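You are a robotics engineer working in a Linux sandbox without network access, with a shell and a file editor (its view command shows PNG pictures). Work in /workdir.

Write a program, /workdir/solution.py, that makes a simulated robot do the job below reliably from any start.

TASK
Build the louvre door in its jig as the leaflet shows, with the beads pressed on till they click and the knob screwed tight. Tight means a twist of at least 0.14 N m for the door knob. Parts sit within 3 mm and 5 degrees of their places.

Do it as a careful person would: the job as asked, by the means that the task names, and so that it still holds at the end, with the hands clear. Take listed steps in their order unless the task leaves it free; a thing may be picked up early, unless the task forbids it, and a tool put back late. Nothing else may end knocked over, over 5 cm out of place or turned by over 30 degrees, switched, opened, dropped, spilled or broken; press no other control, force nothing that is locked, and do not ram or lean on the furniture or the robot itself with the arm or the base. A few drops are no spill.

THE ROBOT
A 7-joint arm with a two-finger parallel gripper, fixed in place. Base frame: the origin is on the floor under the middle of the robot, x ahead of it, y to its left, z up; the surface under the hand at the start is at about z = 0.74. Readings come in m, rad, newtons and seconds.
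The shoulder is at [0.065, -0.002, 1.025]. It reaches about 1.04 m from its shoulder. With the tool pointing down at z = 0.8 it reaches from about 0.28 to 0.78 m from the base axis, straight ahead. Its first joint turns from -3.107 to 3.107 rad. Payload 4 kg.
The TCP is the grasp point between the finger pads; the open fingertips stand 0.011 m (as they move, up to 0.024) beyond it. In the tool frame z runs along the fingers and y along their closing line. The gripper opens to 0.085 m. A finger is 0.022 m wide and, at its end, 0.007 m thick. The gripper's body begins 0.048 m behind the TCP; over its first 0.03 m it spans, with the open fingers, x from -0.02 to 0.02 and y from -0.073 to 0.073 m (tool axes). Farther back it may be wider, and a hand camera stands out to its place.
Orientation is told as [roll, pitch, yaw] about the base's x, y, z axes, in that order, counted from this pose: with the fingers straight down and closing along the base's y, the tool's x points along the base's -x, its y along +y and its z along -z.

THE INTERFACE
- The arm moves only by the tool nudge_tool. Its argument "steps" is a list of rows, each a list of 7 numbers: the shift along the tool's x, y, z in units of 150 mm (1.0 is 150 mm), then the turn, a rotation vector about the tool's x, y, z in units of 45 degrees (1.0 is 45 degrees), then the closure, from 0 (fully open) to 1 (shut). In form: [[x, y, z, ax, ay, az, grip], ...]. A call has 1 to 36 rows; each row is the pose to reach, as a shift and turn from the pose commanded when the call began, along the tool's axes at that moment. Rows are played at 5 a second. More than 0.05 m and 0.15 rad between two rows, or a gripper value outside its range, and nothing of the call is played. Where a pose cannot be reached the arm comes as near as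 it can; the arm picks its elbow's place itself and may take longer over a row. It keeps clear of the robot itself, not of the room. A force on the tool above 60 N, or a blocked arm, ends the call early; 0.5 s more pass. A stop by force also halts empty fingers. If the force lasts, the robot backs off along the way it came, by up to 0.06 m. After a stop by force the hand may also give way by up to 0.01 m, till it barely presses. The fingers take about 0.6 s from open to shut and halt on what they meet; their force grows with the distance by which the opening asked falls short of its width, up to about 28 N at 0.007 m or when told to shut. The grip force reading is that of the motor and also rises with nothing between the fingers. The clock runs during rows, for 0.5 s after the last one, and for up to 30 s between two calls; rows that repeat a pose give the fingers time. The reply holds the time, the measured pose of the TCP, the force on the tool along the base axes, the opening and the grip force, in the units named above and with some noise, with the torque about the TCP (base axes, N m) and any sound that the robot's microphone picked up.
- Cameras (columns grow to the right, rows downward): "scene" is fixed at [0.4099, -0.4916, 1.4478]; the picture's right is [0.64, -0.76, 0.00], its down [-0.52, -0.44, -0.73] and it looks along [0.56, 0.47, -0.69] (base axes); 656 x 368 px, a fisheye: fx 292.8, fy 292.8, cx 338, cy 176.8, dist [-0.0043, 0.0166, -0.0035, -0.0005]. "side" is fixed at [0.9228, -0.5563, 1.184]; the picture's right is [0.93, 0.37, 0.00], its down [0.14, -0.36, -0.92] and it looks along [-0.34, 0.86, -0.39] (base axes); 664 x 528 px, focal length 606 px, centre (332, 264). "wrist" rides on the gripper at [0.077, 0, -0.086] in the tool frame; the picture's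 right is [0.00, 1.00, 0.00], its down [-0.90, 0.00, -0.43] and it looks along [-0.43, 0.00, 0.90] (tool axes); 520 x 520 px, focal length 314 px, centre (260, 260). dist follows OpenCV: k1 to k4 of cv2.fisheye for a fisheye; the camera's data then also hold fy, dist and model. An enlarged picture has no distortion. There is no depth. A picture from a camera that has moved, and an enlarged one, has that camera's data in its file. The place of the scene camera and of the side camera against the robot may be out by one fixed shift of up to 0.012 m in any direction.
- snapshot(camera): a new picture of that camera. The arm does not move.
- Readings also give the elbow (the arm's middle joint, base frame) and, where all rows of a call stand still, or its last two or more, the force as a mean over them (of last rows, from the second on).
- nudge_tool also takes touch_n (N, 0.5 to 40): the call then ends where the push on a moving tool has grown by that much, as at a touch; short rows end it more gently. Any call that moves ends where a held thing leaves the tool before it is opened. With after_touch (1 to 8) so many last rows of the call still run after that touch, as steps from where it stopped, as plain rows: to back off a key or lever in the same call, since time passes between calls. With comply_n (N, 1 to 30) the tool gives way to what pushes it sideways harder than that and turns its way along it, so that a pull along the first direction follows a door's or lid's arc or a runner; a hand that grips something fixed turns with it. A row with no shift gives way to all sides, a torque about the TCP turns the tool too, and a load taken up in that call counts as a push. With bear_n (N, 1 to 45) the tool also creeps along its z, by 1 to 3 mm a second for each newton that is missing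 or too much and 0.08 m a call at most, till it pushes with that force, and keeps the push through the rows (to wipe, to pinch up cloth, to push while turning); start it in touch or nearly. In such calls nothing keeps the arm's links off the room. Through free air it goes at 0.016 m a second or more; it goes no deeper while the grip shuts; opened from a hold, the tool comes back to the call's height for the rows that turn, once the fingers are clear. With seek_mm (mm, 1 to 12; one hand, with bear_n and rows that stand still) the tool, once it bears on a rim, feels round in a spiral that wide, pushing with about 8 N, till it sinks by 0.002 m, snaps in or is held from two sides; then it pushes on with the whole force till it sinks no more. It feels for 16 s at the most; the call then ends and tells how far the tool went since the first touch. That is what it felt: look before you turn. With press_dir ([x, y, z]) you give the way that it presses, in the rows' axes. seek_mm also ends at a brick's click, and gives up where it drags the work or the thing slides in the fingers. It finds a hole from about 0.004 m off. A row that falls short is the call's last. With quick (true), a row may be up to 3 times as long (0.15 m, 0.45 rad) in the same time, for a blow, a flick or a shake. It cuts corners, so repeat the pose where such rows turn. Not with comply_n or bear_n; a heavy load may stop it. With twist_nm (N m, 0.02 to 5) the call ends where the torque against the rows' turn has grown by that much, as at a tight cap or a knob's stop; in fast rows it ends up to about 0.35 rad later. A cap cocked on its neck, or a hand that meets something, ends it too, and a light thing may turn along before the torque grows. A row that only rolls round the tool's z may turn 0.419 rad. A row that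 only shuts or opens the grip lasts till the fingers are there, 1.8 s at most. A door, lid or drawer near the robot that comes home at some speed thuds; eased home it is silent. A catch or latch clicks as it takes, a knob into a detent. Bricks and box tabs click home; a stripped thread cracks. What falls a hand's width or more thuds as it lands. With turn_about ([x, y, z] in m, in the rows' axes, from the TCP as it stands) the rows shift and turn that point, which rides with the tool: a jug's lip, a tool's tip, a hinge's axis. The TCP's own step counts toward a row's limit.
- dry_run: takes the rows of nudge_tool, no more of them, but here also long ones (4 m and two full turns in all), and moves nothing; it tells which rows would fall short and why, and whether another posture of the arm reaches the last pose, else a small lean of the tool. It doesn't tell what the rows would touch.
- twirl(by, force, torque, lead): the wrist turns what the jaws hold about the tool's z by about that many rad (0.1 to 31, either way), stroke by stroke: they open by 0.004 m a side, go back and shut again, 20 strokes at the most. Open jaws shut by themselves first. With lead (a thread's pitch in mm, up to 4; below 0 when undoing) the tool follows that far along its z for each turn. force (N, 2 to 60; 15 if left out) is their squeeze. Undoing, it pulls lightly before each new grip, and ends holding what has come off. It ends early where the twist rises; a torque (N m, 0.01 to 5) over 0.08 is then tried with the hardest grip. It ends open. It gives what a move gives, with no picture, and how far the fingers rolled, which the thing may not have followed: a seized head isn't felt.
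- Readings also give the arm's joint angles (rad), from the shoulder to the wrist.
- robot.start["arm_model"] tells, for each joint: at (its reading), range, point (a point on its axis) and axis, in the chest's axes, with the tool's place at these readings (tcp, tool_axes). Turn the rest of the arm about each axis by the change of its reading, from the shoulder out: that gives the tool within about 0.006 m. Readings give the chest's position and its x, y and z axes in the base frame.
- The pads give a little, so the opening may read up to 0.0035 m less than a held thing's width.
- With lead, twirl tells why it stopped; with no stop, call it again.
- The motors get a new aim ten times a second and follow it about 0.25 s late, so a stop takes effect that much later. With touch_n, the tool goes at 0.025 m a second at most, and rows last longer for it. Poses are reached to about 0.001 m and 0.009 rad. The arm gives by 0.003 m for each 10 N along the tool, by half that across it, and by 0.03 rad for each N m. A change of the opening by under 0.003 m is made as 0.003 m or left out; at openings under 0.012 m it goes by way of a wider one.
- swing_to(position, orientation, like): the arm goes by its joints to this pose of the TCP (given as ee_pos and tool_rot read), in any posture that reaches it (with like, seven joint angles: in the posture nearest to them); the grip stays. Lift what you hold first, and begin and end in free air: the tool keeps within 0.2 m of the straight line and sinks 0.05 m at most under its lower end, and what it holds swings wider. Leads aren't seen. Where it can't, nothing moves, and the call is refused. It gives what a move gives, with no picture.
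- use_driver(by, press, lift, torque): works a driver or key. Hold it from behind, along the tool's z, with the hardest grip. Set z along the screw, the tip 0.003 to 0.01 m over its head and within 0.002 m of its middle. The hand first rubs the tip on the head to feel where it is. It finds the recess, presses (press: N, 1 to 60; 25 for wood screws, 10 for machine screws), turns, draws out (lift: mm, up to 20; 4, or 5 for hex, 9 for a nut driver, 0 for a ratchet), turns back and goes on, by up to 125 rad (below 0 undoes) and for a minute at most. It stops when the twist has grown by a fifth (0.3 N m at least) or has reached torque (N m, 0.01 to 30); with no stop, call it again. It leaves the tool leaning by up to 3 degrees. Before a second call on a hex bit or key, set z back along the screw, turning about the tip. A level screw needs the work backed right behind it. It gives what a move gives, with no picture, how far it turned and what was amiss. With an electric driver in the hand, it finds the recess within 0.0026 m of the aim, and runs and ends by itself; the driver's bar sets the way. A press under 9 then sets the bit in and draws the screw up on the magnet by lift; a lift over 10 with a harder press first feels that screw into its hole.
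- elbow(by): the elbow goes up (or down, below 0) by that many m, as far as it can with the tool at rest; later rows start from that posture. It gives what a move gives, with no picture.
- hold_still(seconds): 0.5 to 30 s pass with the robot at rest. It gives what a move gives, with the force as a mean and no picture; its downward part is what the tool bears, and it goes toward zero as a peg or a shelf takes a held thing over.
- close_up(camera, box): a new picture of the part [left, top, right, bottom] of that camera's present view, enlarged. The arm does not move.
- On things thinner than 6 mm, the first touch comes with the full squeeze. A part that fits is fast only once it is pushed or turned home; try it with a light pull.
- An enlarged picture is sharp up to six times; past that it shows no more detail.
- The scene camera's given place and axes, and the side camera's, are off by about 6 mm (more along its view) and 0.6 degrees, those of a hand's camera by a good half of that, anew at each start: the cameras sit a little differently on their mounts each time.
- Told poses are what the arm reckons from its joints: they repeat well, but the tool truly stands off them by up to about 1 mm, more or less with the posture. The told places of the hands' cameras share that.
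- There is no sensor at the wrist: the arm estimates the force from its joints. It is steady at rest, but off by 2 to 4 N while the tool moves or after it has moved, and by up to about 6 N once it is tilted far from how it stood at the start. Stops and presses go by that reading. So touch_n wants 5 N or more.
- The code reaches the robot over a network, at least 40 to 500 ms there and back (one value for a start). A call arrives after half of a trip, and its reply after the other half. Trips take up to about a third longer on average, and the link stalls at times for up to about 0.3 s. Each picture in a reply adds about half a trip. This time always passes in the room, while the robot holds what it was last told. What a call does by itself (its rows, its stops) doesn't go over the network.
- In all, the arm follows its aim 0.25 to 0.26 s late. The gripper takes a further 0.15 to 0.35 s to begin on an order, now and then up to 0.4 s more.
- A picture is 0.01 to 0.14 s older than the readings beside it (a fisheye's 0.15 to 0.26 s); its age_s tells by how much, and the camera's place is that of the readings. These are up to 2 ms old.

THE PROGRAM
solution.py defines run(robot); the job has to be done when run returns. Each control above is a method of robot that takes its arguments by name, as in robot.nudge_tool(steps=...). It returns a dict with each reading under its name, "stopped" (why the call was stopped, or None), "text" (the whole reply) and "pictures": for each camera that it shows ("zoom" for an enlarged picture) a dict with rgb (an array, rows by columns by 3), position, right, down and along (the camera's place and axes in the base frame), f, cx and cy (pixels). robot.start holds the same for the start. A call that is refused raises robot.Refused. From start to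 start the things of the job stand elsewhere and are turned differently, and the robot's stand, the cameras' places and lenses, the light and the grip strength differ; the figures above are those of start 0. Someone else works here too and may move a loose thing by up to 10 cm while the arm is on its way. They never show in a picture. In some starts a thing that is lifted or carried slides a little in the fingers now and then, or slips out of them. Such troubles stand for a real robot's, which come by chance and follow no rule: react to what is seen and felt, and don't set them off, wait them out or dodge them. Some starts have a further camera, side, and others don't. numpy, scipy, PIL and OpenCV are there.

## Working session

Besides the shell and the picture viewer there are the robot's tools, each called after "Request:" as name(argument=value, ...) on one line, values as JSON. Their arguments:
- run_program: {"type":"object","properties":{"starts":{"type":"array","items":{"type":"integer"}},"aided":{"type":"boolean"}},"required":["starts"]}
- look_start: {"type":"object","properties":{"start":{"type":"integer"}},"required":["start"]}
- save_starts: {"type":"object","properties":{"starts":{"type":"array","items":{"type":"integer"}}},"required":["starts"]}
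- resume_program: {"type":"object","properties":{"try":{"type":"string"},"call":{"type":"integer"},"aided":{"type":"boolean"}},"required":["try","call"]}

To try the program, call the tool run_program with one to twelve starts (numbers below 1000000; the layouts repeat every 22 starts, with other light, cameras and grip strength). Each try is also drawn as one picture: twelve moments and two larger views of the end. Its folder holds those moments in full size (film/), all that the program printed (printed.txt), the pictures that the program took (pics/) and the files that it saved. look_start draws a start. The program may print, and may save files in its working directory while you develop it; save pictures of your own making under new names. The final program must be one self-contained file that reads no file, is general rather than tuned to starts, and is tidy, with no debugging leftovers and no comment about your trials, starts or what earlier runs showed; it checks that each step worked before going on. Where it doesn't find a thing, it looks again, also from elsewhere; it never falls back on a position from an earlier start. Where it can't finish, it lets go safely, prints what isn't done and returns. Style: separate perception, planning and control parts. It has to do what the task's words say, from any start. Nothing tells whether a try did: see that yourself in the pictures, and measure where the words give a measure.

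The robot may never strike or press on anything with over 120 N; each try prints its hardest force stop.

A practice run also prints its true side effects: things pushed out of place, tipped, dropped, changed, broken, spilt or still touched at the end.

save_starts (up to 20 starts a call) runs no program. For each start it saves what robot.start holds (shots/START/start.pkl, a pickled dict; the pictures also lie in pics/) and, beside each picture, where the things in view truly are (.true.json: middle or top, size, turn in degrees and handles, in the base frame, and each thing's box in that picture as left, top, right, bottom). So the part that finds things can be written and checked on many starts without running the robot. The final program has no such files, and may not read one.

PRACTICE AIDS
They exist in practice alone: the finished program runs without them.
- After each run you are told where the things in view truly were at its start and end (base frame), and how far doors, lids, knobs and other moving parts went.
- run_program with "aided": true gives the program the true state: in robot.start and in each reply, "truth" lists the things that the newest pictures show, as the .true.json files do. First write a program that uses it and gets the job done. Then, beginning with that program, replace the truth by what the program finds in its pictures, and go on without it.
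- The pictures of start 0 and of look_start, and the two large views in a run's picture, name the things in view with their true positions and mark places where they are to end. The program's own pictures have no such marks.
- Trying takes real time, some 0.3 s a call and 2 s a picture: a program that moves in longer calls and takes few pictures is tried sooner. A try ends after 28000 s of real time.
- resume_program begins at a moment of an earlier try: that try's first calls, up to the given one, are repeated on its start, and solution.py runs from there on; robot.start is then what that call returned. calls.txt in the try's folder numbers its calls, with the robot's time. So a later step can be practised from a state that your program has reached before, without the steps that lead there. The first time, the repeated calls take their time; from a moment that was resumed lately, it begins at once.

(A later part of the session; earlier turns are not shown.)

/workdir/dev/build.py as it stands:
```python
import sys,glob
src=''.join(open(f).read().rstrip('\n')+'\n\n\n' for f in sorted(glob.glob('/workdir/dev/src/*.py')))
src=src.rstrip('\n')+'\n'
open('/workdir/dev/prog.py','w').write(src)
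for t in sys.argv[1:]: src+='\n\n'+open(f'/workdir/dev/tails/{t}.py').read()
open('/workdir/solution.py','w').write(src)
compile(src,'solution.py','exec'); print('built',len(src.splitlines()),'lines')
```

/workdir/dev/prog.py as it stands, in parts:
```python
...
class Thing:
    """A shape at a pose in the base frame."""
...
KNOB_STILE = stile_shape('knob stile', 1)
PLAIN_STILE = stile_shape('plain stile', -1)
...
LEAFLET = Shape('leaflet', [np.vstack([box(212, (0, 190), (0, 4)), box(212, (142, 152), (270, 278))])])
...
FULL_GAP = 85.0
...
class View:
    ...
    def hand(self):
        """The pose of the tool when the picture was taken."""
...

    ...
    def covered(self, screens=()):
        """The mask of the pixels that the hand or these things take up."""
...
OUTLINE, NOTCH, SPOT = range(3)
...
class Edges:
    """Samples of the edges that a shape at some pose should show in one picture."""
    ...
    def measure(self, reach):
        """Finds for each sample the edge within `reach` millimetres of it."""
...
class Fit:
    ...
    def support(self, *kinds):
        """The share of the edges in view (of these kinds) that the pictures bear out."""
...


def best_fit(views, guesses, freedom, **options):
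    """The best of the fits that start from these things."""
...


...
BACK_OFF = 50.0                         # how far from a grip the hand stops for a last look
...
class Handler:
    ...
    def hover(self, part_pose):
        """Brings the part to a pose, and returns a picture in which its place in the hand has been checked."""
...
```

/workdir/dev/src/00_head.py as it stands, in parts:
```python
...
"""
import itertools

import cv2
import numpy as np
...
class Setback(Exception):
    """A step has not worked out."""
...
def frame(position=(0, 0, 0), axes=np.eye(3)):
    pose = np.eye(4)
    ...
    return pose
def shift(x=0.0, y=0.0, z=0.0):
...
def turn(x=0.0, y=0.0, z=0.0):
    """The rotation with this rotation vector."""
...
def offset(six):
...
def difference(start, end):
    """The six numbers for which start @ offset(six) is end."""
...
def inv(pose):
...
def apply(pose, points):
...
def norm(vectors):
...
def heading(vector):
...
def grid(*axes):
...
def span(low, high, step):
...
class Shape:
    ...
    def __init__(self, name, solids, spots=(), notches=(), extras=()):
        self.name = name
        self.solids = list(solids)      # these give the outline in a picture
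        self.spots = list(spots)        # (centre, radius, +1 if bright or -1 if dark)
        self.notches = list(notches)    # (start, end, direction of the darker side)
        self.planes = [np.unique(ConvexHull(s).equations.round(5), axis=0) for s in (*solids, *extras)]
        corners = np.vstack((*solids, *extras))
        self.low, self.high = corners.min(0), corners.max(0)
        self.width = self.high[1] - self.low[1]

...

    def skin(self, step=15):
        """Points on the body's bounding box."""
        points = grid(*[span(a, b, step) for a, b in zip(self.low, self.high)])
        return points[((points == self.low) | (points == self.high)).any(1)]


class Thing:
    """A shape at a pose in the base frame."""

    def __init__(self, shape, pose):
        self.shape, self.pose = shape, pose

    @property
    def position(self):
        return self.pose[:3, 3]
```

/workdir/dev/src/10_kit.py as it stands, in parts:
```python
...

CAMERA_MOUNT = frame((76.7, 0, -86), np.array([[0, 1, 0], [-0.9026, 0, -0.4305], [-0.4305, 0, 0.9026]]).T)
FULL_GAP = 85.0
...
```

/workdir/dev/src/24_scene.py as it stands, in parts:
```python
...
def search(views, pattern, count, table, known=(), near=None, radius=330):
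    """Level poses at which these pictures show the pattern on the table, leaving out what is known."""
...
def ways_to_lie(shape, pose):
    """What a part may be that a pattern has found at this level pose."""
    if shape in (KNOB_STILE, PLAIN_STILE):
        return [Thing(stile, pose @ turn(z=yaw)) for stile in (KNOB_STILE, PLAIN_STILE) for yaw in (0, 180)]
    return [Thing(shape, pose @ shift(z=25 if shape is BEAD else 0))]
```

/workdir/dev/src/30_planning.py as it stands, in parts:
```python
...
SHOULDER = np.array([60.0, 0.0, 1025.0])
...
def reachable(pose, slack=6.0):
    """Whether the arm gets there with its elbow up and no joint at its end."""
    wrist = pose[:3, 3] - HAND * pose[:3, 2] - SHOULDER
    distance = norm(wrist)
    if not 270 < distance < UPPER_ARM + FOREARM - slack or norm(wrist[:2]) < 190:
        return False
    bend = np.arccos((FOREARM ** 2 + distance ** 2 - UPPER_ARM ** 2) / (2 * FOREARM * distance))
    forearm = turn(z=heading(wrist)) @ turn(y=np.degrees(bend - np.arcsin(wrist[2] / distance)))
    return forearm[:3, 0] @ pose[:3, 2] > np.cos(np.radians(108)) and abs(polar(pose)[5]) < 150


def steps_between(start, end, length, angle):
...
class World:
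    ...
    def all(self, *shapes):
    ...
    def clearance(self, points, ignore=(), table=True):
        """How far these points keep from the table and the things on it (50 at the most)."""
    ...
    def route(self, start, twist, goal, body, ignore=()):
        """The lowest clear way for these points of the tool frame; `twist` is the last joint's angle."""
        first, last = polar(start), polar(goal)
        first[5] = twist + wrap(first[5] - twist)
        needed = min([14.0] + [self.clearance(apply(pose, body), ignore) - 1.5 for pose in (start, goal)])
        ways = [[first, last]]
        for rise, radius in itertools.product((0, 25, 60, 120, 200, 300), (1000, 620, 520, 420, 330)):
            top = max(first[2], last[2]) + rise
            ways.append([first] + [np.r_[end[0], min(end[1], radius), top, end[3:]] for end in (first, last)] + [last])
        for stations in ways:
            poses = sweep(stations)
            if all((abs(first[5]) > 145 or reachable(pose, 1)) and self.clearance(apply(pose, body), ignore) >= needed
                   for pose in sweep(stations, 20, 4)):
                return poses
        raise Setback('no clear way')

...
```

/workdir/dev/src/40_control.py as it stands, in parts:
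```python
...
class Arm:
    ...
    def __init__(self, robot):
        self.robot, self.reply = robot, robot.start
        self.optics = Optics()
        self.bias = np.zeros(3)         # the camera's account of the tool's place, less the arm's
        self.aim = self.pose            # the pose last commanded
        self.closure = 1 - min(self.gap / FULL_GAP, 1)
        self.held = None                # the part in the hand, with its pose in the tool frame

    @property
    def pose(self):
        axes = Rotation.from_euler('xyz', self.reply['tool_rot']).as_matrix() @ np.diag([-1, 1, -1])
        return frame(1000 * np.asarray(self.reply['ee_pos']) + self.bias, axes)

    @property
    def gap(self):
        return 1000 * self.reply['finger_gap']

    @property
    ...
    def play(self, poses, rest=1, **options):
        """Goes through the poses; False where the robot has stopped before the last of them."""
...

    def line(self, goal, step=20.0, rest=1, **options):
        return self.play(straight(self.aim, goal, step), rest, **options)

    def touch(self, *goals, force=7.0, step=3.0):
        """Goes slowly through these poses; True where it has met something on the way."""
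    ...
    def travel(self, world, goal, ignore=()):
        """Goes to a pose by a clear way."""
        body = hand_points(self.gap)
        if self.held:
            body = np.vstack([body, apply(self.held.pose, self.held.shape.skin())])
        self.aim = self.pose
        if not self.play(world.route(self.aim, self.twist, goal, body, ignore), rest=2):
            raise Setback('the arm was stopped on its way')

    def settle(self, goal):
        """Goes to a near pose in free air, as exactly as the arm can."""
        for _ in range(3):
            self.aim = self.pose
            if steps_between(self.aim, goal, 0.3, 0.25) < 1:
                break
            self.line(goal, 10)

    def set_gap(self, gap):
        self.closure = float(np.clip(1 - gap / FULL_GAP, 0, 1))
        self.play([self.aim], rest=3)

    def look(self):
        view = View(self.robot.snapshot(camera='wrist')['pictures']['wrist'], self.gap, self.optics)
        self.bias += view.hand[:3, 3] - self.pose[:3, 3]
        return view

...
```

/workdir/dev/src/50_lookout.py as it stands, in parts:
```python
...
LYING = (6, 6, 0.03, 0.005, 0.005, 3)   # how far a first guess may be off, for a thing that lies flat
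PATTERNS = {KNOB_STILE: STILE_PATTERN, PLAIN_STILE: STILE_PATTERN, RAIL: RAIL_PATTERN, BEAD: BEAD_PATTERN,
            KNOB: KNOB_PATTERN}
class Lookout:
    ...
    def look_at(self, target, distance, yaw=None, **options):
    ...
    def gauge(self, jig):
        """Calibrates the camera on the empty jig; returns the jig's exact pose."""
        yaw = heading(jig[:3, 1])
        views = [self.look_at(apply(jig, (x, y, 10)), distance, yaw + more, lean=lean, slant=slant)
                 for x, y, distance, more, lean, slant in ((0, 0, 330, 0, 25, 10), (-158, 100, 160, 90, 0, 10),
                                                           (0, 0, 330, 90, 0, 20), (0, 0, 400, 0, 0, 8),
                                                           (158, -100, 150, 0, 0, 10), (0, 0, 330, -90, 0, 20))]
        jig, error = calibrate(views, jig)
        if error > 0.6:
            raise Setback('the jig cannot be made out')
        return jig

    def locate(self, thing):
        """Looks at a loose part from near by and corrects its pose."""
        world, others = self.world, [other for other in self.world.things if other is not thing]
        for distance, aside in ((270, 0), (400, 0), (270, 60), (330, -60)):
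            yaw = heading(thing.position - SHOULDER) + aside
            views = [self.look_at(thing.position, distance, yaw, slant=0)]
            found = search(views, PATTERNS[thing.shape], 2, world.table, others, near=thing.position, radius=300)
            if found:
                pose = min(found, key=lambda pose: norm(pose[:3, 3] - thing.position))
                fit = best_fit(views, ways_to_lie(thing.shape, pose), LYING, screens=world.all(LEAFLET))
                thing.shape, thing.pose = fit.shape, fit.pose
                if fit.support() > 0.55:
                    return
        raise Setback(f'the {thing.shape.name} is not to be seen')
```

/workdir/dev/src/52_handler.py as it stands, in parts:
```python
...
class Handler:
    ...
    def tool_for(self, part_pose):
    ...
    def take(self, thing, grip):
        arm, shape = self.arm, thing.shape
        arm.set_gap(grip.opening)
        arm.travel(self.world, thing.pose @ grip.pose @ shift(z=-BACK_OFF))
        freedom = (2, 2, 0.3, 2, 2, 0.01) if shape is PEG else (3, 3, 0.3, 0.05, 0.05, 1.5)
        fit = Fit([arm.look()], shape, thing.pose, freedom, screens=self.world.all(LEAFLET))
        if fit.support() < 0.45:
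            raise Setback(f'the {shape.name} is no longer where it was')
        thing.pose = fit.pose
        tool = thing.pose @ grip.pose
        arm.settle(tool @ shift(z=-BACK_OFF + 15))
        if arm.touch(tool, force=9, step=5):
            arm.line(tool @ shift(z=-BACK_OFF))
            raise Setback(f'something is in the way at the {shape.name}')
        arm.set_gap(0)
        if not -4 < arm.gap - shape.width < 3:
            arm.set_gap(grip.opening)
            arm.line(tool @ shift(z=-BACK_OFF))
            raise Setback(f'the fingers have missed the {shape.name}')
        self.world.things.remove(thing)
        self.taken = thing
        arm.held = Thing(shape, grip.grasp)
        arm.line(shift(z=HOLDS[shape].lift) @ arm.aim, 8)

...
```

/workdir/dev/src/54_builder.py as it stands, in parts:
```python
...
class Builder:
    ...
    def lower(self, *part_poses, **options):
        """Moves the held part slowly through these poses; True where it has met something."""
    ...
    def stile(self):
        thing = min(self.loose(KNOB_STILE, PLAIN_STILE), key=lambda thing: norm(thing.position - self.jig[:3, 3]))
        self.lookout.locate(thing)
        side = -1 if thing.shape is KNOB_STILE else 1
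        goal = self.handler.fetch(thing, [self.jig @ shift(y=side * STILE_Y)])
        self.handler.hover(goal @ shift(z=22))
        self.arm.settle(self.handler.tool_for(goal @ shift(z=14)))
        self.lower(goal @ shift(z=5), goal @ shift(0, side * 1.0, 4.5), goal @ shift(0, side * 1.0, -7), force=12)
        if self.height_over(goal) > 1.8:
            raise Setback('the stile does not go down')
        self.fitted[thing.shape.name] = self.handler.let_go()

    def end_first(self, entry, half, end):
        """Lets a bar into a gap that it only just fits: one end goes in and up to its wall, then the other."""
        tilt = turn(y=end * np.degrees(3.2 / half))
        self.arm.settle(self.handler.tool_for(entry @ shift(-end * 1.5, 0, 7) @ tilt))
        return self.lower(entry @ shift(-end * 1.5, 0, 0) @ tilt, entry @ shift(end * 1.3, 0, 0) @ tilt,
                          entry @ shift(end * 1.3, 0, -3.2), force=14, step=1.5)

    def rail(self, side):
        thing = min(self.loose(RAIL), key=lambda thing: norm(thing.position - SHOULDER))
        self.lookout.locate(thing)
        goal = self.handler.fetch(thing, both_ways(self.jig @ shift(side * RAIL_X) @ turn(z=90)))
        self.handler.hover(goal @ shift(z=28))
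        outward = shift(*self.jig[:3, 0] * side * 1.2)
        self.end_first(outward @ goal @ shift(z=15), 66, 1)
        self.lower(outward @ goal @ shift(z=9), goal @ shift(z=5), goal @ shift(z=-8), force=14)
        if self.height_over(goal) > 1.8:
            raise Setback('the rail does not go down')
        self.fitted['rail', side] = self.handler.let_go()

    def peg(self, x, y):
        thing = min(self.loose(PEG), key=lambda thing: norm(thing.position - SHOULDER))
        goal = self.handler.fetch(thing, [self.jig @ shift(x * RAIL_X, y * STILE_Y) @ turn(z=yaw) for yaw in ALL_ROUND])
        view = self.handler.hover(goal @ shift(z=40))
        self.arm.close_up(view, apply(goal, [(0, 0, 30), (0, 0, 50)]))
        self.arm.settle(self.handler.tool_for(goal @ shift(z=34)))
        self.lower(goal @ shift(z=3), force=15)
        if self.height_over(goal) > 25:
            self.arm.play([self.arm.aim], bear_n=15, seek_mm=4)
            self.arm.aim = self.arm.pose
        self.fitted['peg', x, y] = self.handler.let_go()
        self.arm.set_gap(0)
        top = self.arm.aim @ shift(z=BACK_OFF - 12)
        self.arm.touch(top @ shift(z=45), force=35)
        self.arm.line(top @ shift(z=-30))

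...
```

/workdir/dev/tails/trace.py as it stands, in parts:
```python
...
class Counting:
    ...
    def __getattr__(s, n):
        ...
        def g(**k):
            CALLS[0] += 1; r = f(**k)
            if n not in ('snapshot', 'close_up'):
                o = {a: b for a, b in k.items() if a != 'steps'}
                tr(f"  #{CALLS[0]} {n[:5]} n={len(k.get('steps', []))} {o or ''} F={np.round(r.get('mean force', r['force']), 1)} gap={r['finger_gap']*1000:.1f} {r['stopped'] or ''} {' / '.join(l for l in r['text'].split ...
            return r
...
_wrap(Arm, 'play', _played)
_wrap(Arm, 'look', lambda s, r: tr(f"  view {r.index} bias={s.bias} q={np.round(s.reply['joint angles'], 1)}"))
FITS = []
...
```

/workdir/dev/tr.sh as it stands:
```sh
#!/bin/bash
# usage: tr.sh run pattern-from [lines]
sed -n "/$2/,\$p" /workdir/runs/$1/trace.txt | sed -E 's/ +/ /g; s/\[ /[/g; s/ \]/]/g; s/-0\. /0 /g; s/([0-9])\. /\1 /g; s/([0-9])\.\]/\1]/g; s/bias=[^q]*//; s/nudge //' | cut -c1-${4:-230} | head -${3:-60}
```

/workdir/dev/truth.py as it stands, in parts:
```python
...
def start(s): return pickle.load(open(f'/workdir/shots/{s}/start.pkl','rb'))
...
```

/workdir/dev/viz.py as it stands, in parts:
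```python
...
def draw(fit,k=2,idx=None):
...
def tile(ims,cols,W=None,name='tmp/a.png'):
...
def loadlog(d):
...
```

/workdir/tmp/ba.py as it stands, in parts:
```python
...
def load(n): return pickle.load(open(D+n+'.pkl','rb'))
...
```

```bash
cd /workdir && sed -E 's/ +/ /g; s/\[ /[/g; s/ \]/]/g; s/-?0\. /0 /g' runs/012_start1/out.txt
```

```text
arrive t=9.9 cmd=[0 0 0 0 0 0.] got=[0.49 -0.2 0.3 -0.06 -0.23 0.11]
hold t=10.9 cmd=[0 0 0 0 0 0.] got=[0.53 -0.11 0.2 -0.06 -0.23 0.11]
hold t=12.0 cmd=[0 0 0 0 0 0.] got=[0.53 -0.11 0.2 -0.06 -0.23 0.11]
hold t=13.0 cmd=[0 0 0 0 0 0.] got=[0.53 -0.11 0.2 -0.06 -0.23 0.11]
hold t=14.0 cmd=[0 0 0 0 0 0.] got=[0.53 -0.11 0.2 -0.06 -0.23 0.11]
hold t=15.1 cmd=[0 0 0 0 0 0.] got=[0.53 -0.11 0.2 -0.06 -0.23 0.11]
still t=17.9 cmd=[0 0 0 0 0 0.] got=[0.53 -0.11 0.2 -0.06 -0.23 0.11]
still t=20.7 cmd=[0 0 0 0 0 0.] got=[0.53 -0.11 0.2 -0.06 -0.23 0.11]
step t=21.9 cmd=[0.3 0 0 0 0 0.] got=[0.53 -0.11 0.2 -0.06 -0.23 0.11]
step t=23.1 cmd=[0.6 0 0 0 0 0.] got=[0.53 -0.11 0.2 -0.06 -0.23 0.11]
step t=24.4 cmd=[0.9 0 0 0 0 0.] got=[1.51 0.1 0.3 -0.06 -0.23 0.11]
step t=25.6 cmd=[1.2 0 0 0 0 0.] got=[1.38 0.05 0.3 -0.06 -0.23 0.11]
step t=26.8 cmd=[1.5 0 0 0 0 0.] got=[1.38 0.05 0.3 -0.06 -0.23 0.11]
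step t=28.0 cmd=[1.8 0 0 0 0 0.] got=[1.38 0.05 0.3 -0.06 -0.23 0.11]
step t=29.2 cmd=[1.5 0 0 0 0 0.] got=[1.38 0.05 0.3 -0.06 -0.23 0.11]
step t=30.5 cmd=[1.2 0 0 0 0 0.] got=[1.38 0.05 0.3 -0.06 -0.23 0.11]
step t=31.7 cmd=[0.9 0 0 0 0 0.] got=[1.38 0.05 0.3 -0.06 -0.23 0.11]
step t=32.9 cmd=[0.6 0 0 0 0 0.] got=[0.58 -0.24 0.4 -0.06 -0.23 0.11]
step t=34.1 cmd=[0.3 0 0 0 0 0.] got=[0.58 -0.24 0.4 -0.06 -0.23 0.11]
step t=35.4 cmd=[0 0 0 0 0 0.] got=[0.58 -0.24 0.4 -0.06 -0.23 0.11]
step t=36.6 cmd=[0 0.3 0 0 0 0.] got=[0.58 -0.24 0.4 -0.06 -0.23 0.11]
step t=37.9 cmd=[0 0.6 0 0 0 0.] got=[0.1 0.87 0.5 -0.06 -0.23 0.11]
step t=39.1 cmd=[0 0.9 0 0 0 0.] got=[0.1 0.87 0.5 -0.06 -0.23 0.11]
step t=40.4 cmd=[0 1.2 0 0 0 0.] got=[0.1 0.87 0.5 -0.06 -0.23 0.11]
step t=41.6 cmd=[0 1.5 0 0 0 0.] got=[0.1 0.87 0.5 -0.06 -0.23 0.11]
step t=42.8 cmd=[0 1.8 0 0 0 0.] got=[-0.28 1.71 0.3 -0.06 -0.23 0.11]
step t=44.0 cmd=[0 1.5 0 0 0 0.] got=[-0.28 1.71 0.3 -0.06 -0.23 0.11]
step t=45.3 cmd=[0 1.2 0 0 0 0.] got=[0.15 0.73 0.2 -0.06 -0.23 0.11]
step t=46.5 cmd=[0 0.9 0 0 0 0.] got=[0.15 0.73 0.2 -0.06 -0.23 0.11]
step t=47.7 cmd=[0 0.6 0 0 0 0.] got=[0.15 0.73 0.2 -0.06 -0.23 0.11]
step t=48.9 cmd=[0 0.3 0 0 0 0.] got=[0.15 0.73 0.2 -0.06 -0.23 0.11]
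step t=50.2 cmd=[0 0 0 0 0 0.] got=[0.35 -0.02 0.2 -0.06 -0.23 0.11]
step t=51.4 cmd=[0 0 0 0 0 0.12] got=[0.35 -0.02 0.3 -0.06 -0.23 0.11]
step t=52.6 cmd=[0 0 0 0 0 0.24] got=[0.35 -0.02 0.3 -0.06 -0.23 0.11]
step t=53.9 cmd=[0 0 0 0 0 0.36] got=[0.35 -0.02 0.3 -0.06 -0.23 0.11]
step t=55.1 cmd=[0 0 0 0 0 0.48] got=[0.35 -0.02 0.3 -0.06 -0.23 0.11]
step t=56.3 cmd=[0 0 0 0 0 0.6] got=[0.35 -0.02 0.2 -0.06 -0.23 0.62]
step t=57.5 cmd=[0 0 0 0 0 0.72] got=[0.35 -0.02 0.3 -0.06 -0.23 0.62]
step t=58.8 cmd=[0 0 0 0 0 0.6] got=[0.35 -0.02 0.3 -0.06 -0.23 0.62]
step t=60.0 cmd=[0 0 0 0 0 0.48] got=[0.35 -0.02 0.3 -0.06 -0.23 0.62]
step t=61.2 cmd=[0 0 0 0 0 0.36] got=[0.35 -0.02 0.3 -0.06 -0.23 0.62]
step t=62.4 cmd=[0 0 0 0 0 0.24] got=[0.35 -0.02 0.3 -0.11 -0.17 0.11]
step t=63.6 cmd=[0 0 0 0 0 0.12] got=[0.35 -0.02 0.3 -0.11 -0.17 0.11]
step t=64.9 cmd=[0 0 0 0 0 0.] got=[0.35 -0.02 0.3 -0.11 -0.17 0.11]
fromabove t=68.3 cmd=[0 0 0 0 0 0.] got=[0.41 -0.38 0.5 -0.11 -0.17 0.11]
fromabove t=71.8 cmd=[0 0 0 0 0 0.] got=[0.08 0.11 0.4 -0.11 -0.17 0.11]
fromabove t=75.3 cmd=[0 0 0 0 0 0.] got=[0.35 0.2 0.1 -0.11 -0.17 0.11]
fromabove t=78.7 cmd=[0 0 0 0 0 0.] got=[0.44 -0.06 0.3 -0.11 -0.17 0.11]
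fromabove t=82.2 cmd=[0 0 0 0 0 0.] got=[0.57 0.21 -0.2 -0.11 -0.17 0.11]
fromabove t=85.6 cmd=[0 0 0 0 0 0.] got=[0.68 -0.5 0.1 -0.11 -0.17 0.11]
fromside t=89.4 cmd=[0 0 0 0 0 -0.] got=[0.18 -0.16 -0.1 0 0.11 -0.18]
fromside t=93.0 cmd=[0 0 0 0 0 -0.] got=[0.45 -0.29 0 0.06 0.11 0.28]
fromside t=96.7 cmd=[0 0 0 0 0 -0.] got=[0.67 -0.28 -0.2 0 0.23 -0.12]
fromside t=100.3 cmd=[0 0 0 0 0 -0.] got=[0.22 -0.07 0.2 -0.11 0 0.22]
fromside t=104.0 cmd=[0 0 0 0 0 -0.] got=[0.32 -0.34 -0.1 -0.11 -0.11 -0.12]
fromside t=107.7 cmd=[0 0 0 0 0 0.] got=[-0.05 -0.17 0.1 0 0.23 -0.01]
```

```bash
cd /workdir && cat >> dev/viz.py <<'E'
import prog as _p
SHAPES={s.name:s for s in vars(_p).values() if isinstance(s,Shape)}
def overlay(v,shape,pose,k=2,screens=()):
    """model edges at a pose, coloured by agreement"""
    e=Edges(v,shape,pose,v.covered(screens)).measure(.5)
    class F: edges=[e]
    F.pose=pose
    return draw(F,k)[0]
def showfits(d,ids,cols=3,W=620,crop=None):
    V,X=loadlog(d); ims=[]
    for i in ids:
        _,vs,name,guess,pose,scr=X['fits'][i]
        for j in vs:
            im=overlay(V[j],SHAPES[name],pose,2,[Thing(SHAPES[n],p) for n,p in scr])
            if crop: x,y,s=crop; im=im[2*y:2*(y+s),2*x:2*(x+s)].copy()
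            cv2.putText(im,f'fit{i} v{j} {name}',(5,25),0,.8,(0,255,255),2); ims.append(im)
    tile(ims,cols,W)
def showviews(d,ids,cols=3,W=520):
    V,X=loadlog(d); ims=[]
    for j in ids:
        im=V[j].rgb[...,::-1].copy(); cv2.putText(im,f'v{j}',(5,20),0,.6,(0,255,255),2); ims.append(im)
    tile(ims,cols,W)
E
python3 -c "
import sys; sys.path.insert(0,'dev')
from viz import *
showfits('011_start1',[14,10,11],3,600)"
```

```text
(no output)
```

View /workdir/tmp/a.png

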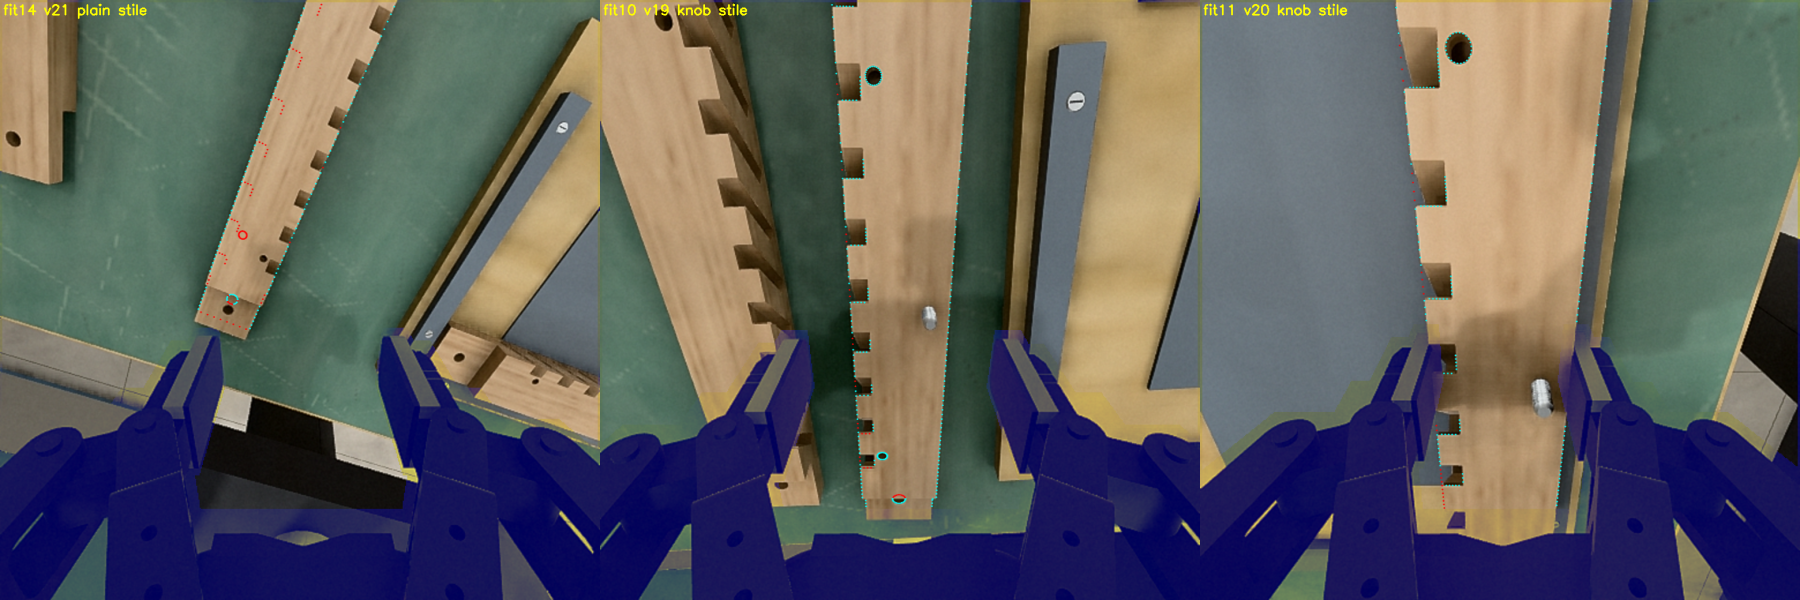

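```bash
cd /workdir && python3 - <<'E'
p='dev/src/40_control.py'; s=open(p).read()
a=s.index("        self.bias = np.zeros(3)"); b=s.index("    @property\n    def gap")
s=s[:a]+'''        self.bias = (np.eye(4), np.eye(4))      # before and after a reading, to make it the camera's account
        self.aim = self.pose                    # the pose last commanded
        self.closure = 1 - min(self.gap / FULL_GAP, 1)
        self.held = None                        # the part in the hand, with its pose in the tool frame

    @property
    def pose(self):
        axes = Rotation.from_euler('xyz', self.reply['tool_rot']).as_matrix() @ np.diag([-1, 1, -1])
        return self.bias[0] @ frame(1000 * np.asarray(self.reply['ee_pos']), axes) @ self.bias[1]

'''+s[b:]
s=s.replace('''                self.aim = self.pose
                return False
''','''                self.aim = self.stopping_place([self.aim] + poses[:count])
                return False
''')
s=s.replace('''    def line(self''','''    def stopping_place(self, poses):
        """The pose that stays commanded after a call through these poses has been cut short."""
        row = re.search(r'row (\\d+)', self.reply['stopped'] or '')
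        if not row or "row's line" not in self.reply['stopped']:
            return self.pose
        end = min(int(row[1]), len(poses) - 1)
        while end > 1 and steps_between(poses[end - 1], poses[end], 0.1, 0.1) < 1:
            end -= 1
        step, gone = difference(poses[end - 1], poses[end]), difference(poses[end - 1], self.pose)
        return poses[end - 1] @ offset(step * (gone[:3] @ step[:3]) / max(step[:3] @ step[:3], 0.01))

    def line(self''')
s=s.replace('''        self.aim = self.pose
        if not self.play(world.route(self.aim, self.twist, goal, body, ignore), rest=2):
            raise Setback('the arm was stopped on its way')
''','''        if not self.play(world.route(self.aim, self.twist, goal, body, ignore), rest=2):
            raise Setback('the arm was stopped on its way')
        miss = difference(self.aim, self.pose)
        if norm(miss[:3]) > 5:
            raise Setback('the arm has met something on its way')
        self.aim = self.aim @ offset(miss / 4)
''')
a=s.index("    def settle("); b=s.index("    def set_gap")
s=s[:a]+s[b:]
s=s.replace('''        self.bias += view.hand[:3, 3] - self.pose[:3, 3]
''','''        before, after = shift(*view.hand[:3, 3] - self.pose[:3, 3]), frame(axes=(inv(self.pose) @ view.hand)[:3, :3])
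        self.bias, self.aim = (before @ self.bias[0], self.bias[1] @ after), before @ self.aim @ after
''')
open(p,'w').write(s)
p='dev/src/00_head.py'; s=open(p).read()
s=s.replace("import itertools\n","import itertools\nimport re\n"); open(p,'w').write(s)
p='dev/src/30_planning.py'; s=open(p).read()
s=s.replace('''        ways = [[first, last]]
''','''        if self.clearance(apply(goal, body), ignore) < 1:
            raise Setback('the place to go to is taken')
        ways = [[first, last]]
'''); open(p,'w').write(s)
p='dev/src/50_lookout.py'; s=open(p).read()
a=s.index("        for distance, aside in ((270"); 
s=s[:a]+'''        size = max(thing.shape.high[0], 80)
        for distance, aside in ((2.4 * size, 0), (400, 0), (2.4 * size, 60), (400, -60)):
            yaw = heading(thing.position - SHOULDER) + aside
            views = [self.look_at(thing.position, distance, yaw, slant=12)]
            found = search(views, PATTERNS[thing.shape], 2, world.table, others, near=thing.position, radius=300)
            if found:
                pose = min(found, key=lambda pose: norm(pose[:3, 3] - thing.position))
                fit = best_fit(views, ways_to_lie(thing.shape, pose), LYING, screens=world.all(LEAFLET))
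                thing.pose = fit.pose
                if fit.support() > 0.55 and (not fit.shape.spots or fit.support(NOTCH, SPOT) > 0.6):
                    thing.shape = fit.shape
                    return
        raise Setback(f'the {thing.shape.name} is not to be seen')
'''
open(p,'w').write(s)
p='dev/src/24_scene.py'; s=open(p).read()
s=s.replace("return [Thing(stile, pose @ turn(z=yaw)) for stile in (KNOB_STILE, PLAIN_STILE) for yaw in (0, 180)]","return [Thing(stile, pose @ shift(x) @ turn(z=yaw))\n                for stile in (KNOB_STILE, PLAIN_STILE) for yaw in (0, 180) for x in (-4, 4)]")
open(p,'w').write(s)
p='dev/src/52_handler.py'; s=open(p).read()
s=s.replace("        arm.settle(tool @ shift(z=-BACK_OFF + 15))\n        if arm.touch(tool, force=9, step=5):","        if arm.touch(tool @ shift(z=20 - BACK_OFF), tool, force=9, step=5):")
open(p,'w').write(s)
p='dev/src/54_builder.py'; s=open(p).read()
s=s.replace("        self.arm.settle(self.handler.tool_for(goal @ shift(z=14)))\n        self.lower(goal @ shift(z=5)","        self.lower(goal @ shift(z=16), goal @ shift(z=5)")
s=s.replace("        self.arm.settle(self.handler.tool_for(entry @ shift(-end * 1.5, 0, 7) @ tilt))\n        return self.lower(entry @ shift(-end * 1.5, 0, 0) @ tilt, entry @ shift(end * 1.3, 0, 0) @ tilt,\n                          entry",
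"        return self.lower(entry @ shift(-end * 1.5, 0, 7) @ tilt, entry @ shift(-end * 1.5, 0, 0) @ tilt,\n                          entry @ shift(end * 1.3, 0, 0) @ tilt, entry")
s=s.replace("        self.arm.settle(self.handler.tool_for(goal @ shift(z=34)))\n        self.lower(goal @ shift(z=3), force=15)","        self.lower(goal @ shift(z=36), goal @ shift(z=3), force=15, step=2)")
open(p,'w').write(s)
p='dev/tails/trace.py'; s=open(p).read()
s=s.replace("{r['stopped'] or ''} ","{(r['stopped'] or '').replace('the force on the tool changed by as much as was asked; the commanded pose now lies on the row', 'TOUCH').replace('s line, as far along as the tool got', '')} ").replace("bias={s.bias} ","")
open(p,'w').write(s)
E
python3 dev/build.py log trace t1
```

```text
built 1285 lines
```

Request:
run_program(starts=[1], aided=true)

```text
start 1: the program ran to its end; ended at 63 s after 27 calls; force stops 0; side effects: none; picture: runs/013_start1/film.png
truly, at the start (base frame, m): knob stile middle [0.487, 0.099, 0.761], turned -4.0 degrees; plain stile middle [0.508, 0.179, 0.755], turned -2.0 degrees; door rail middle [0.664, -0.518, 0.755], turned -173.0 degrees; door rail middle [0.521, 0.35, 0.755], turned -84.0 degrees; walnut peg middle [0.587, 0.278, 0.767], turned 180.0 degrees; walnut peg middle [0.587, 0.242, 0.767], turned 180.0 degrees; walnut peg middle [0.623, 0.278, 0.767], turned 180.0 degrees; walnut peg middle [0.623, 0.242, 0.767], turned 180.0 degrees; louvre slat middle [0.39, -0.391, 0.77], turned -90.0 degrees; louvre slat middle [0.39, -0.417, 0.77], turned -90.0 degrees; louvre slat middle [0.39, -0.443, 0.77], turned -90.0 degrees; louvre slat middle [0.39, -0.469, 0.77], turned -90.0 degrees; louvre slat middle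 [0.39, -0.495, 0.77], turned -90.0 degrees; louvre slat middle [0.39, -0.521, 0.77], turned -90.0 degrees; louvre slat middle [0.39, -0.547, 0.77], turned -90.0 degrees; louvre slat middle [0.39, -0.573, 0.77], turned -90.0 degrees
truly, at the end (base frame, m): knob stile middle [0.487, 0.099, 0.761], turned -4.0 degrees; plain stile middle [0.508, 0.179, 0.755], turned -2.0 degrees; door rail middle [0.664, -0.518, 0.755], turned -173.0 degrees; door rail middle [0.521, 0.35, 0.755], turned -84.0 degrees; walnut peg middle [0.587, 0.278, 0.767], turned 180.0 degrees; walnut peg middle [0.587, 0.242, 0.767], turned 180.0 degrees; walnut peg middle [0.623, 0.278, 0.767], turned 180.0 degrees; walnut peg middle [0.623, 0.242, 0.767], turned 180.0 degrees; louvre slat middle [0.39, -0.391, 0.77], turned -90.0 degrees; louvre slat middle [0.39, -0.417, 0.77], turned -90.0 degrees; louvre slat middle [0.39, -0.443, 0.77], turned -90.0 degrees; louvre slat middle [0.39, -0.469, 0.77], turned -90.0 degrees; louvre slat middle [0.39, -0.495, 0.77], turned -90.0 degrees; louvre slat middle [0.39, -0.521, 0.77], turned -90.0 degrees; louvre slat middle [0.39, -0.547, 0.77], turned -90.0 degrees; louvre slat middle [0.39, -0.573, 0.77], turned -90.0 degrees
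self.arm.gap, **options))
           ~~~~~~~~~~~~~~^^^^^^^^^^^^^^^^^^^^^^^^^^^^^^^^^^^^^^^^^^^^^^^^^^^^^^^^^^^^^^^^^^^^^^
  File "solution.py", line 979, in look_from
    self.arm.travel(self.world, pose)
    ~~~~~~~~~~~~~~~^^^^^^^^^^^^^^^^^^
  File "solution.py", line 939, in travel
    raise Setback('the arm has met something on its way')
<run_path>.Setback: the arm has met something on its way
```

```bash
cd /workdir && dev/tr.sh 013_start1 '#21' 10; grep -o "ee_pos.*\|joint angles.*" runs/013_start1/calls.txt | tail -3; tail -3 runs/013_start1/calls.txt
```

```text
 #21 n=12 F=[0.4 2.4 -1.7] gap=85.2 | err=[-0.1 -0.1 0.2 -0.2 0 -0.1]
 view 9 q=[-0.3 0.4 -0.7 1.4 0.4 0.9 -0.3]
 #23 n=12 F=[1 -0.6 -1.1] gap=85.2 | err=[-0.5 -0.6 0.5 -0.1 -0.2 0.2]
 view 10 q=[0.2 0.4 -0.8 1.4 0.5 0.9 -0.3]
 #25 n=12 F=[1.4 2.1 -2.5] gap=85.2 | err=[-0.9 -1.2 -0.6 0 0.2 -0]
 view 11 q=[0.6 0.4 -1 1.4 0.6 1 -0.4]
 #27 n=24 F=[0.9 -0.4 -2.4] gap=85.2 | err=[-4.7 10 2.3 -0.1 0 -0.1]
25 52.2 s nudge_tool
26 52.5 s snapshot
27 62.8 s nudge_tool
```

```bash
cd /workdir && python3 - <<'E'
p='dev/src/40_control.py'; s=open(p).read()
s=s.replace('''        miss = difference(self.aim, self.pose)
        if norm(miss[:3]) > 5:
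            raise Setback('the arm has met something on its way')
        self.aim = self.aim @ offset(miss / 4)
''','''        if steps_between(self.aim, self.pose, 2.5, 1) > 1 and norm(self.force) < 15:
            self.play([goal], rest=5)
        miss = difference(self.aim, self.pose)
        if norm(miss[:3]) > 6:
            self.aim = self.pose
            raise Setback('the arm has not got there')
        self.aim = self.aim @ offset(miss / 4)
''')
open(p,'w').write(s)
p='dev/src/50_lookout.py'; s=open(p).read()
s=s.replace("(0, 0, 330, 0, 25, 10), (-158","(0, 70, 330, 0, 22, 10), (-158")
open(p,'w').write(s)
p='dev/src/30_planning.py'; s=open(p).read()
s=s.replace("norm(wrist[:2]) < 190","norm(wrist[:2]) < 215")
open(p,'w').write(s)
E
python3 dev/build.py log trace t1
```

```text
built 1288 lines
```

Request:
run_program(starts=[1], aided=true)

```text
start 1: the program ran to its end; ended at 69 s after 30 calls; force stops 0; side effects: none; picture: runs/014_start1/film.png
truly, at the start (base frame, m): knob stile middle [0.487, 0.099, 0.761], turned -4.0 degrees; plain stile middle [0.508, 0.179, 0.755], turned -2.0 degrees; door rail middle [0.664, -0.518, 0.755], turned -173.0 degrees; door rail middle [0.521, 0.35, 0.755], turned -84.0 degrees; walnut peg middle [0.587, 0.278, 0.767], turned 180.0 degrees; walnut peg middle [0.587, 0.242, 0.767], turned 180.0 degrees; walnut peg middle [0.623, 0.278, 0.767], turned 180.0 degrees; walnut peg middle [0.623, 0.242, 0.767], turned 180.0 degrees; louvre slat middle [0.39, -0.391, 0.77], turned -90.0 degrees; louvre slat middle [0.39, -0.417, 0.77], turned -90.0 degrees; louvre slat middle [0.39, -0.443, 0.77], turned -90.0 degrees; louvre slat middle [0.39, -0.469, 0.77], turned -90.0 degrees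; louvre slat middle [0.39, -0.495, 0.77], turned -90.0 degrees; louvre slat middle [0.39, -0.521, 0.77], turned -90.0 degrees; louvre slat middle [0.39, -0.547, 0.77], turned -90.0 degrees; louvre slat middle [0.39, -0.573, 0.77], turned -90.0 degrees
truly, at the end (base frame, m): knob stile middle [0.487, 0.099, 0.761], turned -4.0 degrees; plain stile middle [0.508, 0.179, 0.755], turned -2.0 degrees; door rail middle [0.664, -0.518, 0.755], turned -173.0 degrees; door rail middle [0.521, 0.35, 0.755], turned -84.0 degrees; walnut peg middle [0.587, 0.278, 0.767], turned 180.0 degrees; walnut peg middle [0.587, 0.242, 0.767], turned 180.0 degrees; walnut peg middle [0.623, 0.278, 0.767], turned 180.0 degrees; walnut peg middle [0.623, 0.242, 0.767], turned 180.0 degrees; louvre slat middle [0.39, -0.391, 0.77], turned -90.0 degrees; louvre slat middle [0.39, -0.417, 0.77], turned -90.0 degrees; louvre slat middle [0.39, -0.443, 0.77], turned -90.0 degrees; louvre slat middle [0.39, -0.469, 0.77], turned -90.0 degrees; louvre slat middle [0.39, -0.495, 0.77], turned -90.0 degrees; louvre slat middle [0.39, -0.521, 0.77], turned -90.0 degrees; louvre slat middle [0.39, -0.547, 0.77], turned -90.0 degrees; louvre slat middle [0.39, -0.573, 0.77], turned -90.0 degrees
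arget, distance, yaw, self.arm.gap, **options))
           ~~~~~~~~~~~~~~^^^^^^^^^^^^^^^^^^^^^^^^^^^^^^^^^^^^^^^^^^^^^^^^^^^^^^^^^^^^^^^^^^^^^^
  File "solution.py", line 982, in look_from
    self.arm.travel(self.world, pose)
    ~~~~~~~~~~~~~~~^^^^^^^^^^^^^^^^^^
  File "solution.py", line 942, in travel
    raise Setback('the arm has not got there')
<run_path>.Setback: the arm has not got there
```

```bash
cd /workdir && dev/tr.sh 014_start1 '#25' 10; tail -5 runs/014_start1/calls.txt; python3 - <<'E'
import pickle,numpy as np
st=pickle.load(open('/workdir/shots/1/start.pkl','rb')); m=st['arm_model']
print({k:v for k,v in m.items() if k!='joints'})
for j in m['joints']: print(j)
E
```

```text
 #25 n=6 F=[1.3 1.4 -1.3] gap=85.2 | err=[-1.6 -0.1 2 -0.1 -0.2 0.1]
 view 10 q=[0.2 0.4 -0.8 1.4 0.5 0.9 -0.3]
 #27 n=12 F=[2.2 2 0.4] gap=85.2 | err=[-1.7 -0.7 1 0.3 -0.1 0.3]
 view 11 q=[0.6 0.4 -1 1.4 0.6 1 -0.4]
 #29 n=24 F=[0.8 1.6 -0.9] gap=85.2 | err=[-4 9.8 2 -0.1 0.1 0.1]
 #30 n=6 F=[1.2 1.7 -1] gap=85.2 | err=[-3.9 9.7 2 -0.1 0.1 -0]
26 53.0 s snapshot
27 56.4 s nudge_tool
28 56.7 s snapshot
29 66.8 s nudge_tool
30 68.8 s nudge_tool
{'at': [0.06615, 0.50283, 0.68888, 1.40848, -0.31974, 1.34251, -2.50891], 'range': [[-3.05433, 3.05433], [-2.19911, 2.19911], [-3.05433, 3.05433], [0.03491, 2.53073], [-3.05433, 3.05433], [-2.04204, 2.04204], [-3.05433, 3.05433]], 'point': [[0.06, 0.0, -0.1284], [0.0604, -0.0054, 0.0], [0.1619, -0.005, 0.1843], [0.2663, 0.0068, 0.3667], [0.4332, -0.1083, 0.3178], [0.5165, -0.1692, 0.2939], [0.5166, -0.1692, 0.1264]], 'axis': [[0.0, 0.0, 1.0], [-0.066, 0.9978, 0.0], [-0.4809, -0.0318, -0.8762], [0.5049, 0.807, -0.3064], [-0.7851, 0.5768, 0.2256], [0.592, 0.8059, -0.0002], [-0.0005, 0.0006, 1.0]], 'slides': [False, False, False, False, False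, False, False], 'tcp': [0.5167, -0.1693, -0.0156], 'tool_axes': [[-1.0, 0.0009, -0.0005], [0.0009, 1.0, -0.0006], [0.0005, -0.0006, -1.0]]}Traceback (most recent call last):
  File "<stdin>", line 4, in <module>
KeyError: 'joints'
```

```bash
cd /workdir && python3 - <<'E'
p='dev/src/40_control.py'; s=open(p).read()
s=s.replace('''        before, after = shift(*view.hand[:3, 3] - self.pose[:3, 3]), frame(axes=(inv(self.pose) @ view.hand)[:3, :3])
''','''        before, after = shift(*view.hand[:3, 3] - self.pose[:3, 3]), turn(*difference(self.pose, view.hand)[3:])
''')
open(p,'w').write(s)
p='dev/src/10_kit.py'; s=open(p).read()
s=s.replace("frame((76.7, 0, -86), np.array([[0, 1, 0], [-0.9026, 0, -0.4305], [-0.4305, 0, 0.9026]]).T)","shift(76.7, 0, -86) @ turn(y=-25.5) @ turn(z=90)")
open(p,'w').write(s)
E
python3 dev/build.py log trace t1; python3 -c "
import sys; sys.path.insert(0,'dev')
from viz import *
print(CAMERA_MOUNT.T.round(4).tolist())"
```

```text
built 1288 lines
[[0.0, 1.0, 0.0, 0.0], [-0.9026, 0.0, -0.4305, 0.0], [-0.4305, 0.0, 0.9026, 0.0], [76.7, 0.0, -86.0, 1.0]]
```

Request:
run_program(starts=[1], aided=true)

```text
start 1: the program ran to its end; ended at 175 s after 73 calls; force stops 0; side effects: ld rail1 is still touched; picture: runs/015_start1/film.png
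truly, at the start (base frame, m): knob stile middle [0.487, 0.099, 0.761], turned -4.0 degrees; plain stile middle [0.508, 0.179, 0.755], turned -2.0 degrees; door rail middle [0.664, -0.518, 0.755], turned -173.0 degrees; door rail middle [0.521, 0.35, 0.755], turned -84.0 degrees; walnut peg middle [0.587, 0.278, 0.767], turned 180.0 degrees; walnut peg middle [0.587, 0.242, 0.767], turned 180.0 degrees; walnut peg middle [0.623, 0.278, 0.767], turned 180.0 degrees; walnut peg middle [0.623, 0.242, 0.767], turned 180.0 degrees; louvre slat middle [0.39, -0.391, 0.77], turned -90.0 degrees; louvre slat middle [0.39, -0.417, 0.77], turned -90.0 degrees; louvre slat middle [0.39, -0.443, 0.77], turned -90.0 degrees; louvre slat middle [0.39, -0.469, 0.77], turned -90.0 degrees; louvre slat middle [0.39, -0.495, 0.77], turned -90.0 degrees; louvre slat middle [0.39, -0.521, 0.77], turned -90.0 degrees; louvre slat middle [0.39, -0.547, 0.77], turned -90.0 degrees; louvre slat middle [0.39, -0.573, 0.77], turned -90.0 degrees
truly, at the end (base frame, m): knob stile middle [0.397, -0.15, 0.773], turned -90.0 degrees; plain stile middle [0.573, -0.15, 0.767], turned -90.0 degrees; door rail middle [0.664, -0.518, 0.755], turned -173.0 degrees; door rail middle [0.521, 0.349, 0.8], turned -84.0 degrees; walnut peg middle [0.587, 0.278, 0.767], turned 180.0 degrees; walnut peg middle [0.587, 0.242, 0.767], turned 180.0 degrees; walnut peg middle [0.623, 0.278, 0.767], turned 180.0 degrees; walnut peg middle [0.623, 0.242, 0.767], turned 180.0 degrees; louvre slat middle [0.39, -0.391, 0.77], turned -90.0 degrees; louvre slat middle [0.39, -0.417, 0.77], turned -90.0 degrees; louvre slat middle [0.39, -0.443, 0.77], turned -90.0 degrees; louvre slat middle [0.39, -0.469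, 0.77], turned -90.0 degrees; louvre slat middle [0.39, -0.495, 0.77], turned -90.0 degrees; louvre slat middle [0.39, -0.521, 0.77], turned -90.0 degrees; louvre slat middle [0.39, -0.547, 0.77], turned -90.0 degrees; louvre slat middle [0.39, -0.573, 0.77], turned -90.0 degrees
the place to go to is taken
pose))
    ~~~~~~~~~~^^^^^^^^^^^^^^^^^^^^^^^^^^^^^^^^^^^^^^
  File "solution.py", line 935, in travel
    if not self.play(world.route(self.aim, self.twist, goal, body, ignore), rest=2):
                     ~~~~~~~~~~~^^^^^^^^^^^^^^^^^^^^^^^^^^^^^^^^^^^^^^^^^^
  File "solution.py", line 746, in route
    raise Setback('the place to go to is taken')
<run_path>.Setback: the place to go to is taken
```

```bash
cd /workdir && python3 - <<'E'
p='dev/src/00_head.py'; s=open(p).read()
a=s.index("    def skin("); b=s.index("class Thing")
s=s[:a]+'''    def skin(self, step=15):
        """Points on the boxes round the body's solids."""
        points = []
        for solid in self.pieces:
            inside = grid(*[span(a, b, step) for a, b in zip(solid.min(0), solid.max(0))])
            points.append(inside[((inside == solid.min(0)) | (inside == solid.max(0))).any(1)])
        return np.vstack(points)


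'''+s[b:]
s=s.replace('''        self.planes = [np.unique(ConvexHull(s).equations.round(5), axis=0) for s in (*solids, *extras)]
        corners = np.vstack((*solids, *extras))
''','''        self.pieces = (*solids, *extras)
        self.planes = [np.unique(ConvexHull(piece).equations.round(5), axis=0) for piece in self.pieces]
        corners = np.vstack(self.pieces)
''')
open(p,'w').write(s)
p='dev/src/54_builder.py'; s=open(p).read()
s=s.replace("self.handler.hover(goal @ shift(z=28))","self.handler.hover(goal @ shift(z=38))")
open(p,'w').write(s)
E
python3 dev/build.py log trace t1
```

```text
built 1292 lines
```

Request:
run_program(starts=[1], aided=true)

```text
start 1: the program ran to its end; ended at 431 s after 176 calls; force stops 0; side effects: none; picture: runs/016_start1/film.png
truly, at the start (base frame, m): knob stile middle [0.487, 0.099, 0.761], turned -4.0 degrees; plain stile middle [0.508, 0.179, 0.755], turned -2.0 degrees; door rail middle [0.664, -0.518, 0.755], turned -173.0 degrees; door rail middle [0.521, 0.35, 0.755], turned -84.0 degrees; walnut peg middle [0.587, 0.278, 0.767], turned 180.0 degrees; walnut peg middle [0.587, 0.242, 0.767], turned 180.0 degrees; walnut peg middle [0.623, 0.278, 0.767], turned 180.0 degrees; walnut peg middle [0.623, 0.242, 0.767], turned 180.0 degrees; louvre slat middle [0.39, -0.391, 0.77], turned -90.0 degrees; louvre slat middle [0.39, -0.417, 0.77], turned -90.0 degrees; louvre slat middle [0.39, -0.443, 0.77], turned -90.0 degrees; louvre slat middle [0.39, -0.469, 0.77], turned -90.0 degrees; louvre slat middle [0.39, -0.495, 0.77], turned -90.0 degrees; louvre slat middle [0.39, -0.521, 0.77], turned -90.0 degrees; louvre slat middle [0.39, -0.547, 0.77], turned -90.0 degrees; louvre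 slat middle [0.39, -0.573, 0.77], turned -90.0 degrees
truly, at the end (base frame, m): knob stile middle [0.397, -0.15, 0.773], turned -90.0 degrees; plain stile middle [0.573, -0.15, 0.767], turned -90.0 degrees; door rail middle [0.486, -0.298, 0.767], turned -90.0 degrees; door rail middle [0.486, -0.003, 0.767], turned -90.0 degrees; walnut peg middle [0.573, -0.003, 0.773], turned 135.0 degrees; walnut peg middle [0.397, -0.003, 0.773], turned 135.0 degrees; walnut peg middle [0.573, -0.297, 0.773], turned 91.0 degrees; walnut peg middle [0.397, -0.297, 0.773], turned 91.0 degrees; louvre slat middle [0.673, 0.186, 0.743], turned 106.0 degrees; louvre slat middle [0.39, -0.417, 0.77], turned -90.0 degrees; louvre slat middle [0.39, -0.443, 0.77], turned -90.0 degrees; louvre slat middle [0.39, -0.469, 0.77], turned -90.0 degrees; louvre slat middle [0.39, -0.495, 0.77], turned -90.0 degrees; louvre slat middle [0.39, -0.521, 0.77], turned -90.0 degrees; louvre slat middle [0.39, -0.547, 0.77], turned -90.0 degrees; louvre slat middle [0.39, -0.573, 0.77], turned -90.0 degrees
the rail is no longer where it was
^^^^^^^^^^^^^^^^^^^^^^^^^^^^^^^^^^^^^^^^^^^^
  File "solution.py", line 1094, in fetch
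    self.lookout.locate(thing)
    ~~~~~~~~~~~~~~~~~~~^^^^^^^
  File "solution.py", line 1050, in locate
    found = search(views, PATTERNS[thing.shape], 2, world.table, others, near=thing.position, radius=300)
                          ~~~~~~~~^^^^^^^^^^^^^
KeyError: <<run_path>.Shape object at 0x7f6b3fb7ac40>
```

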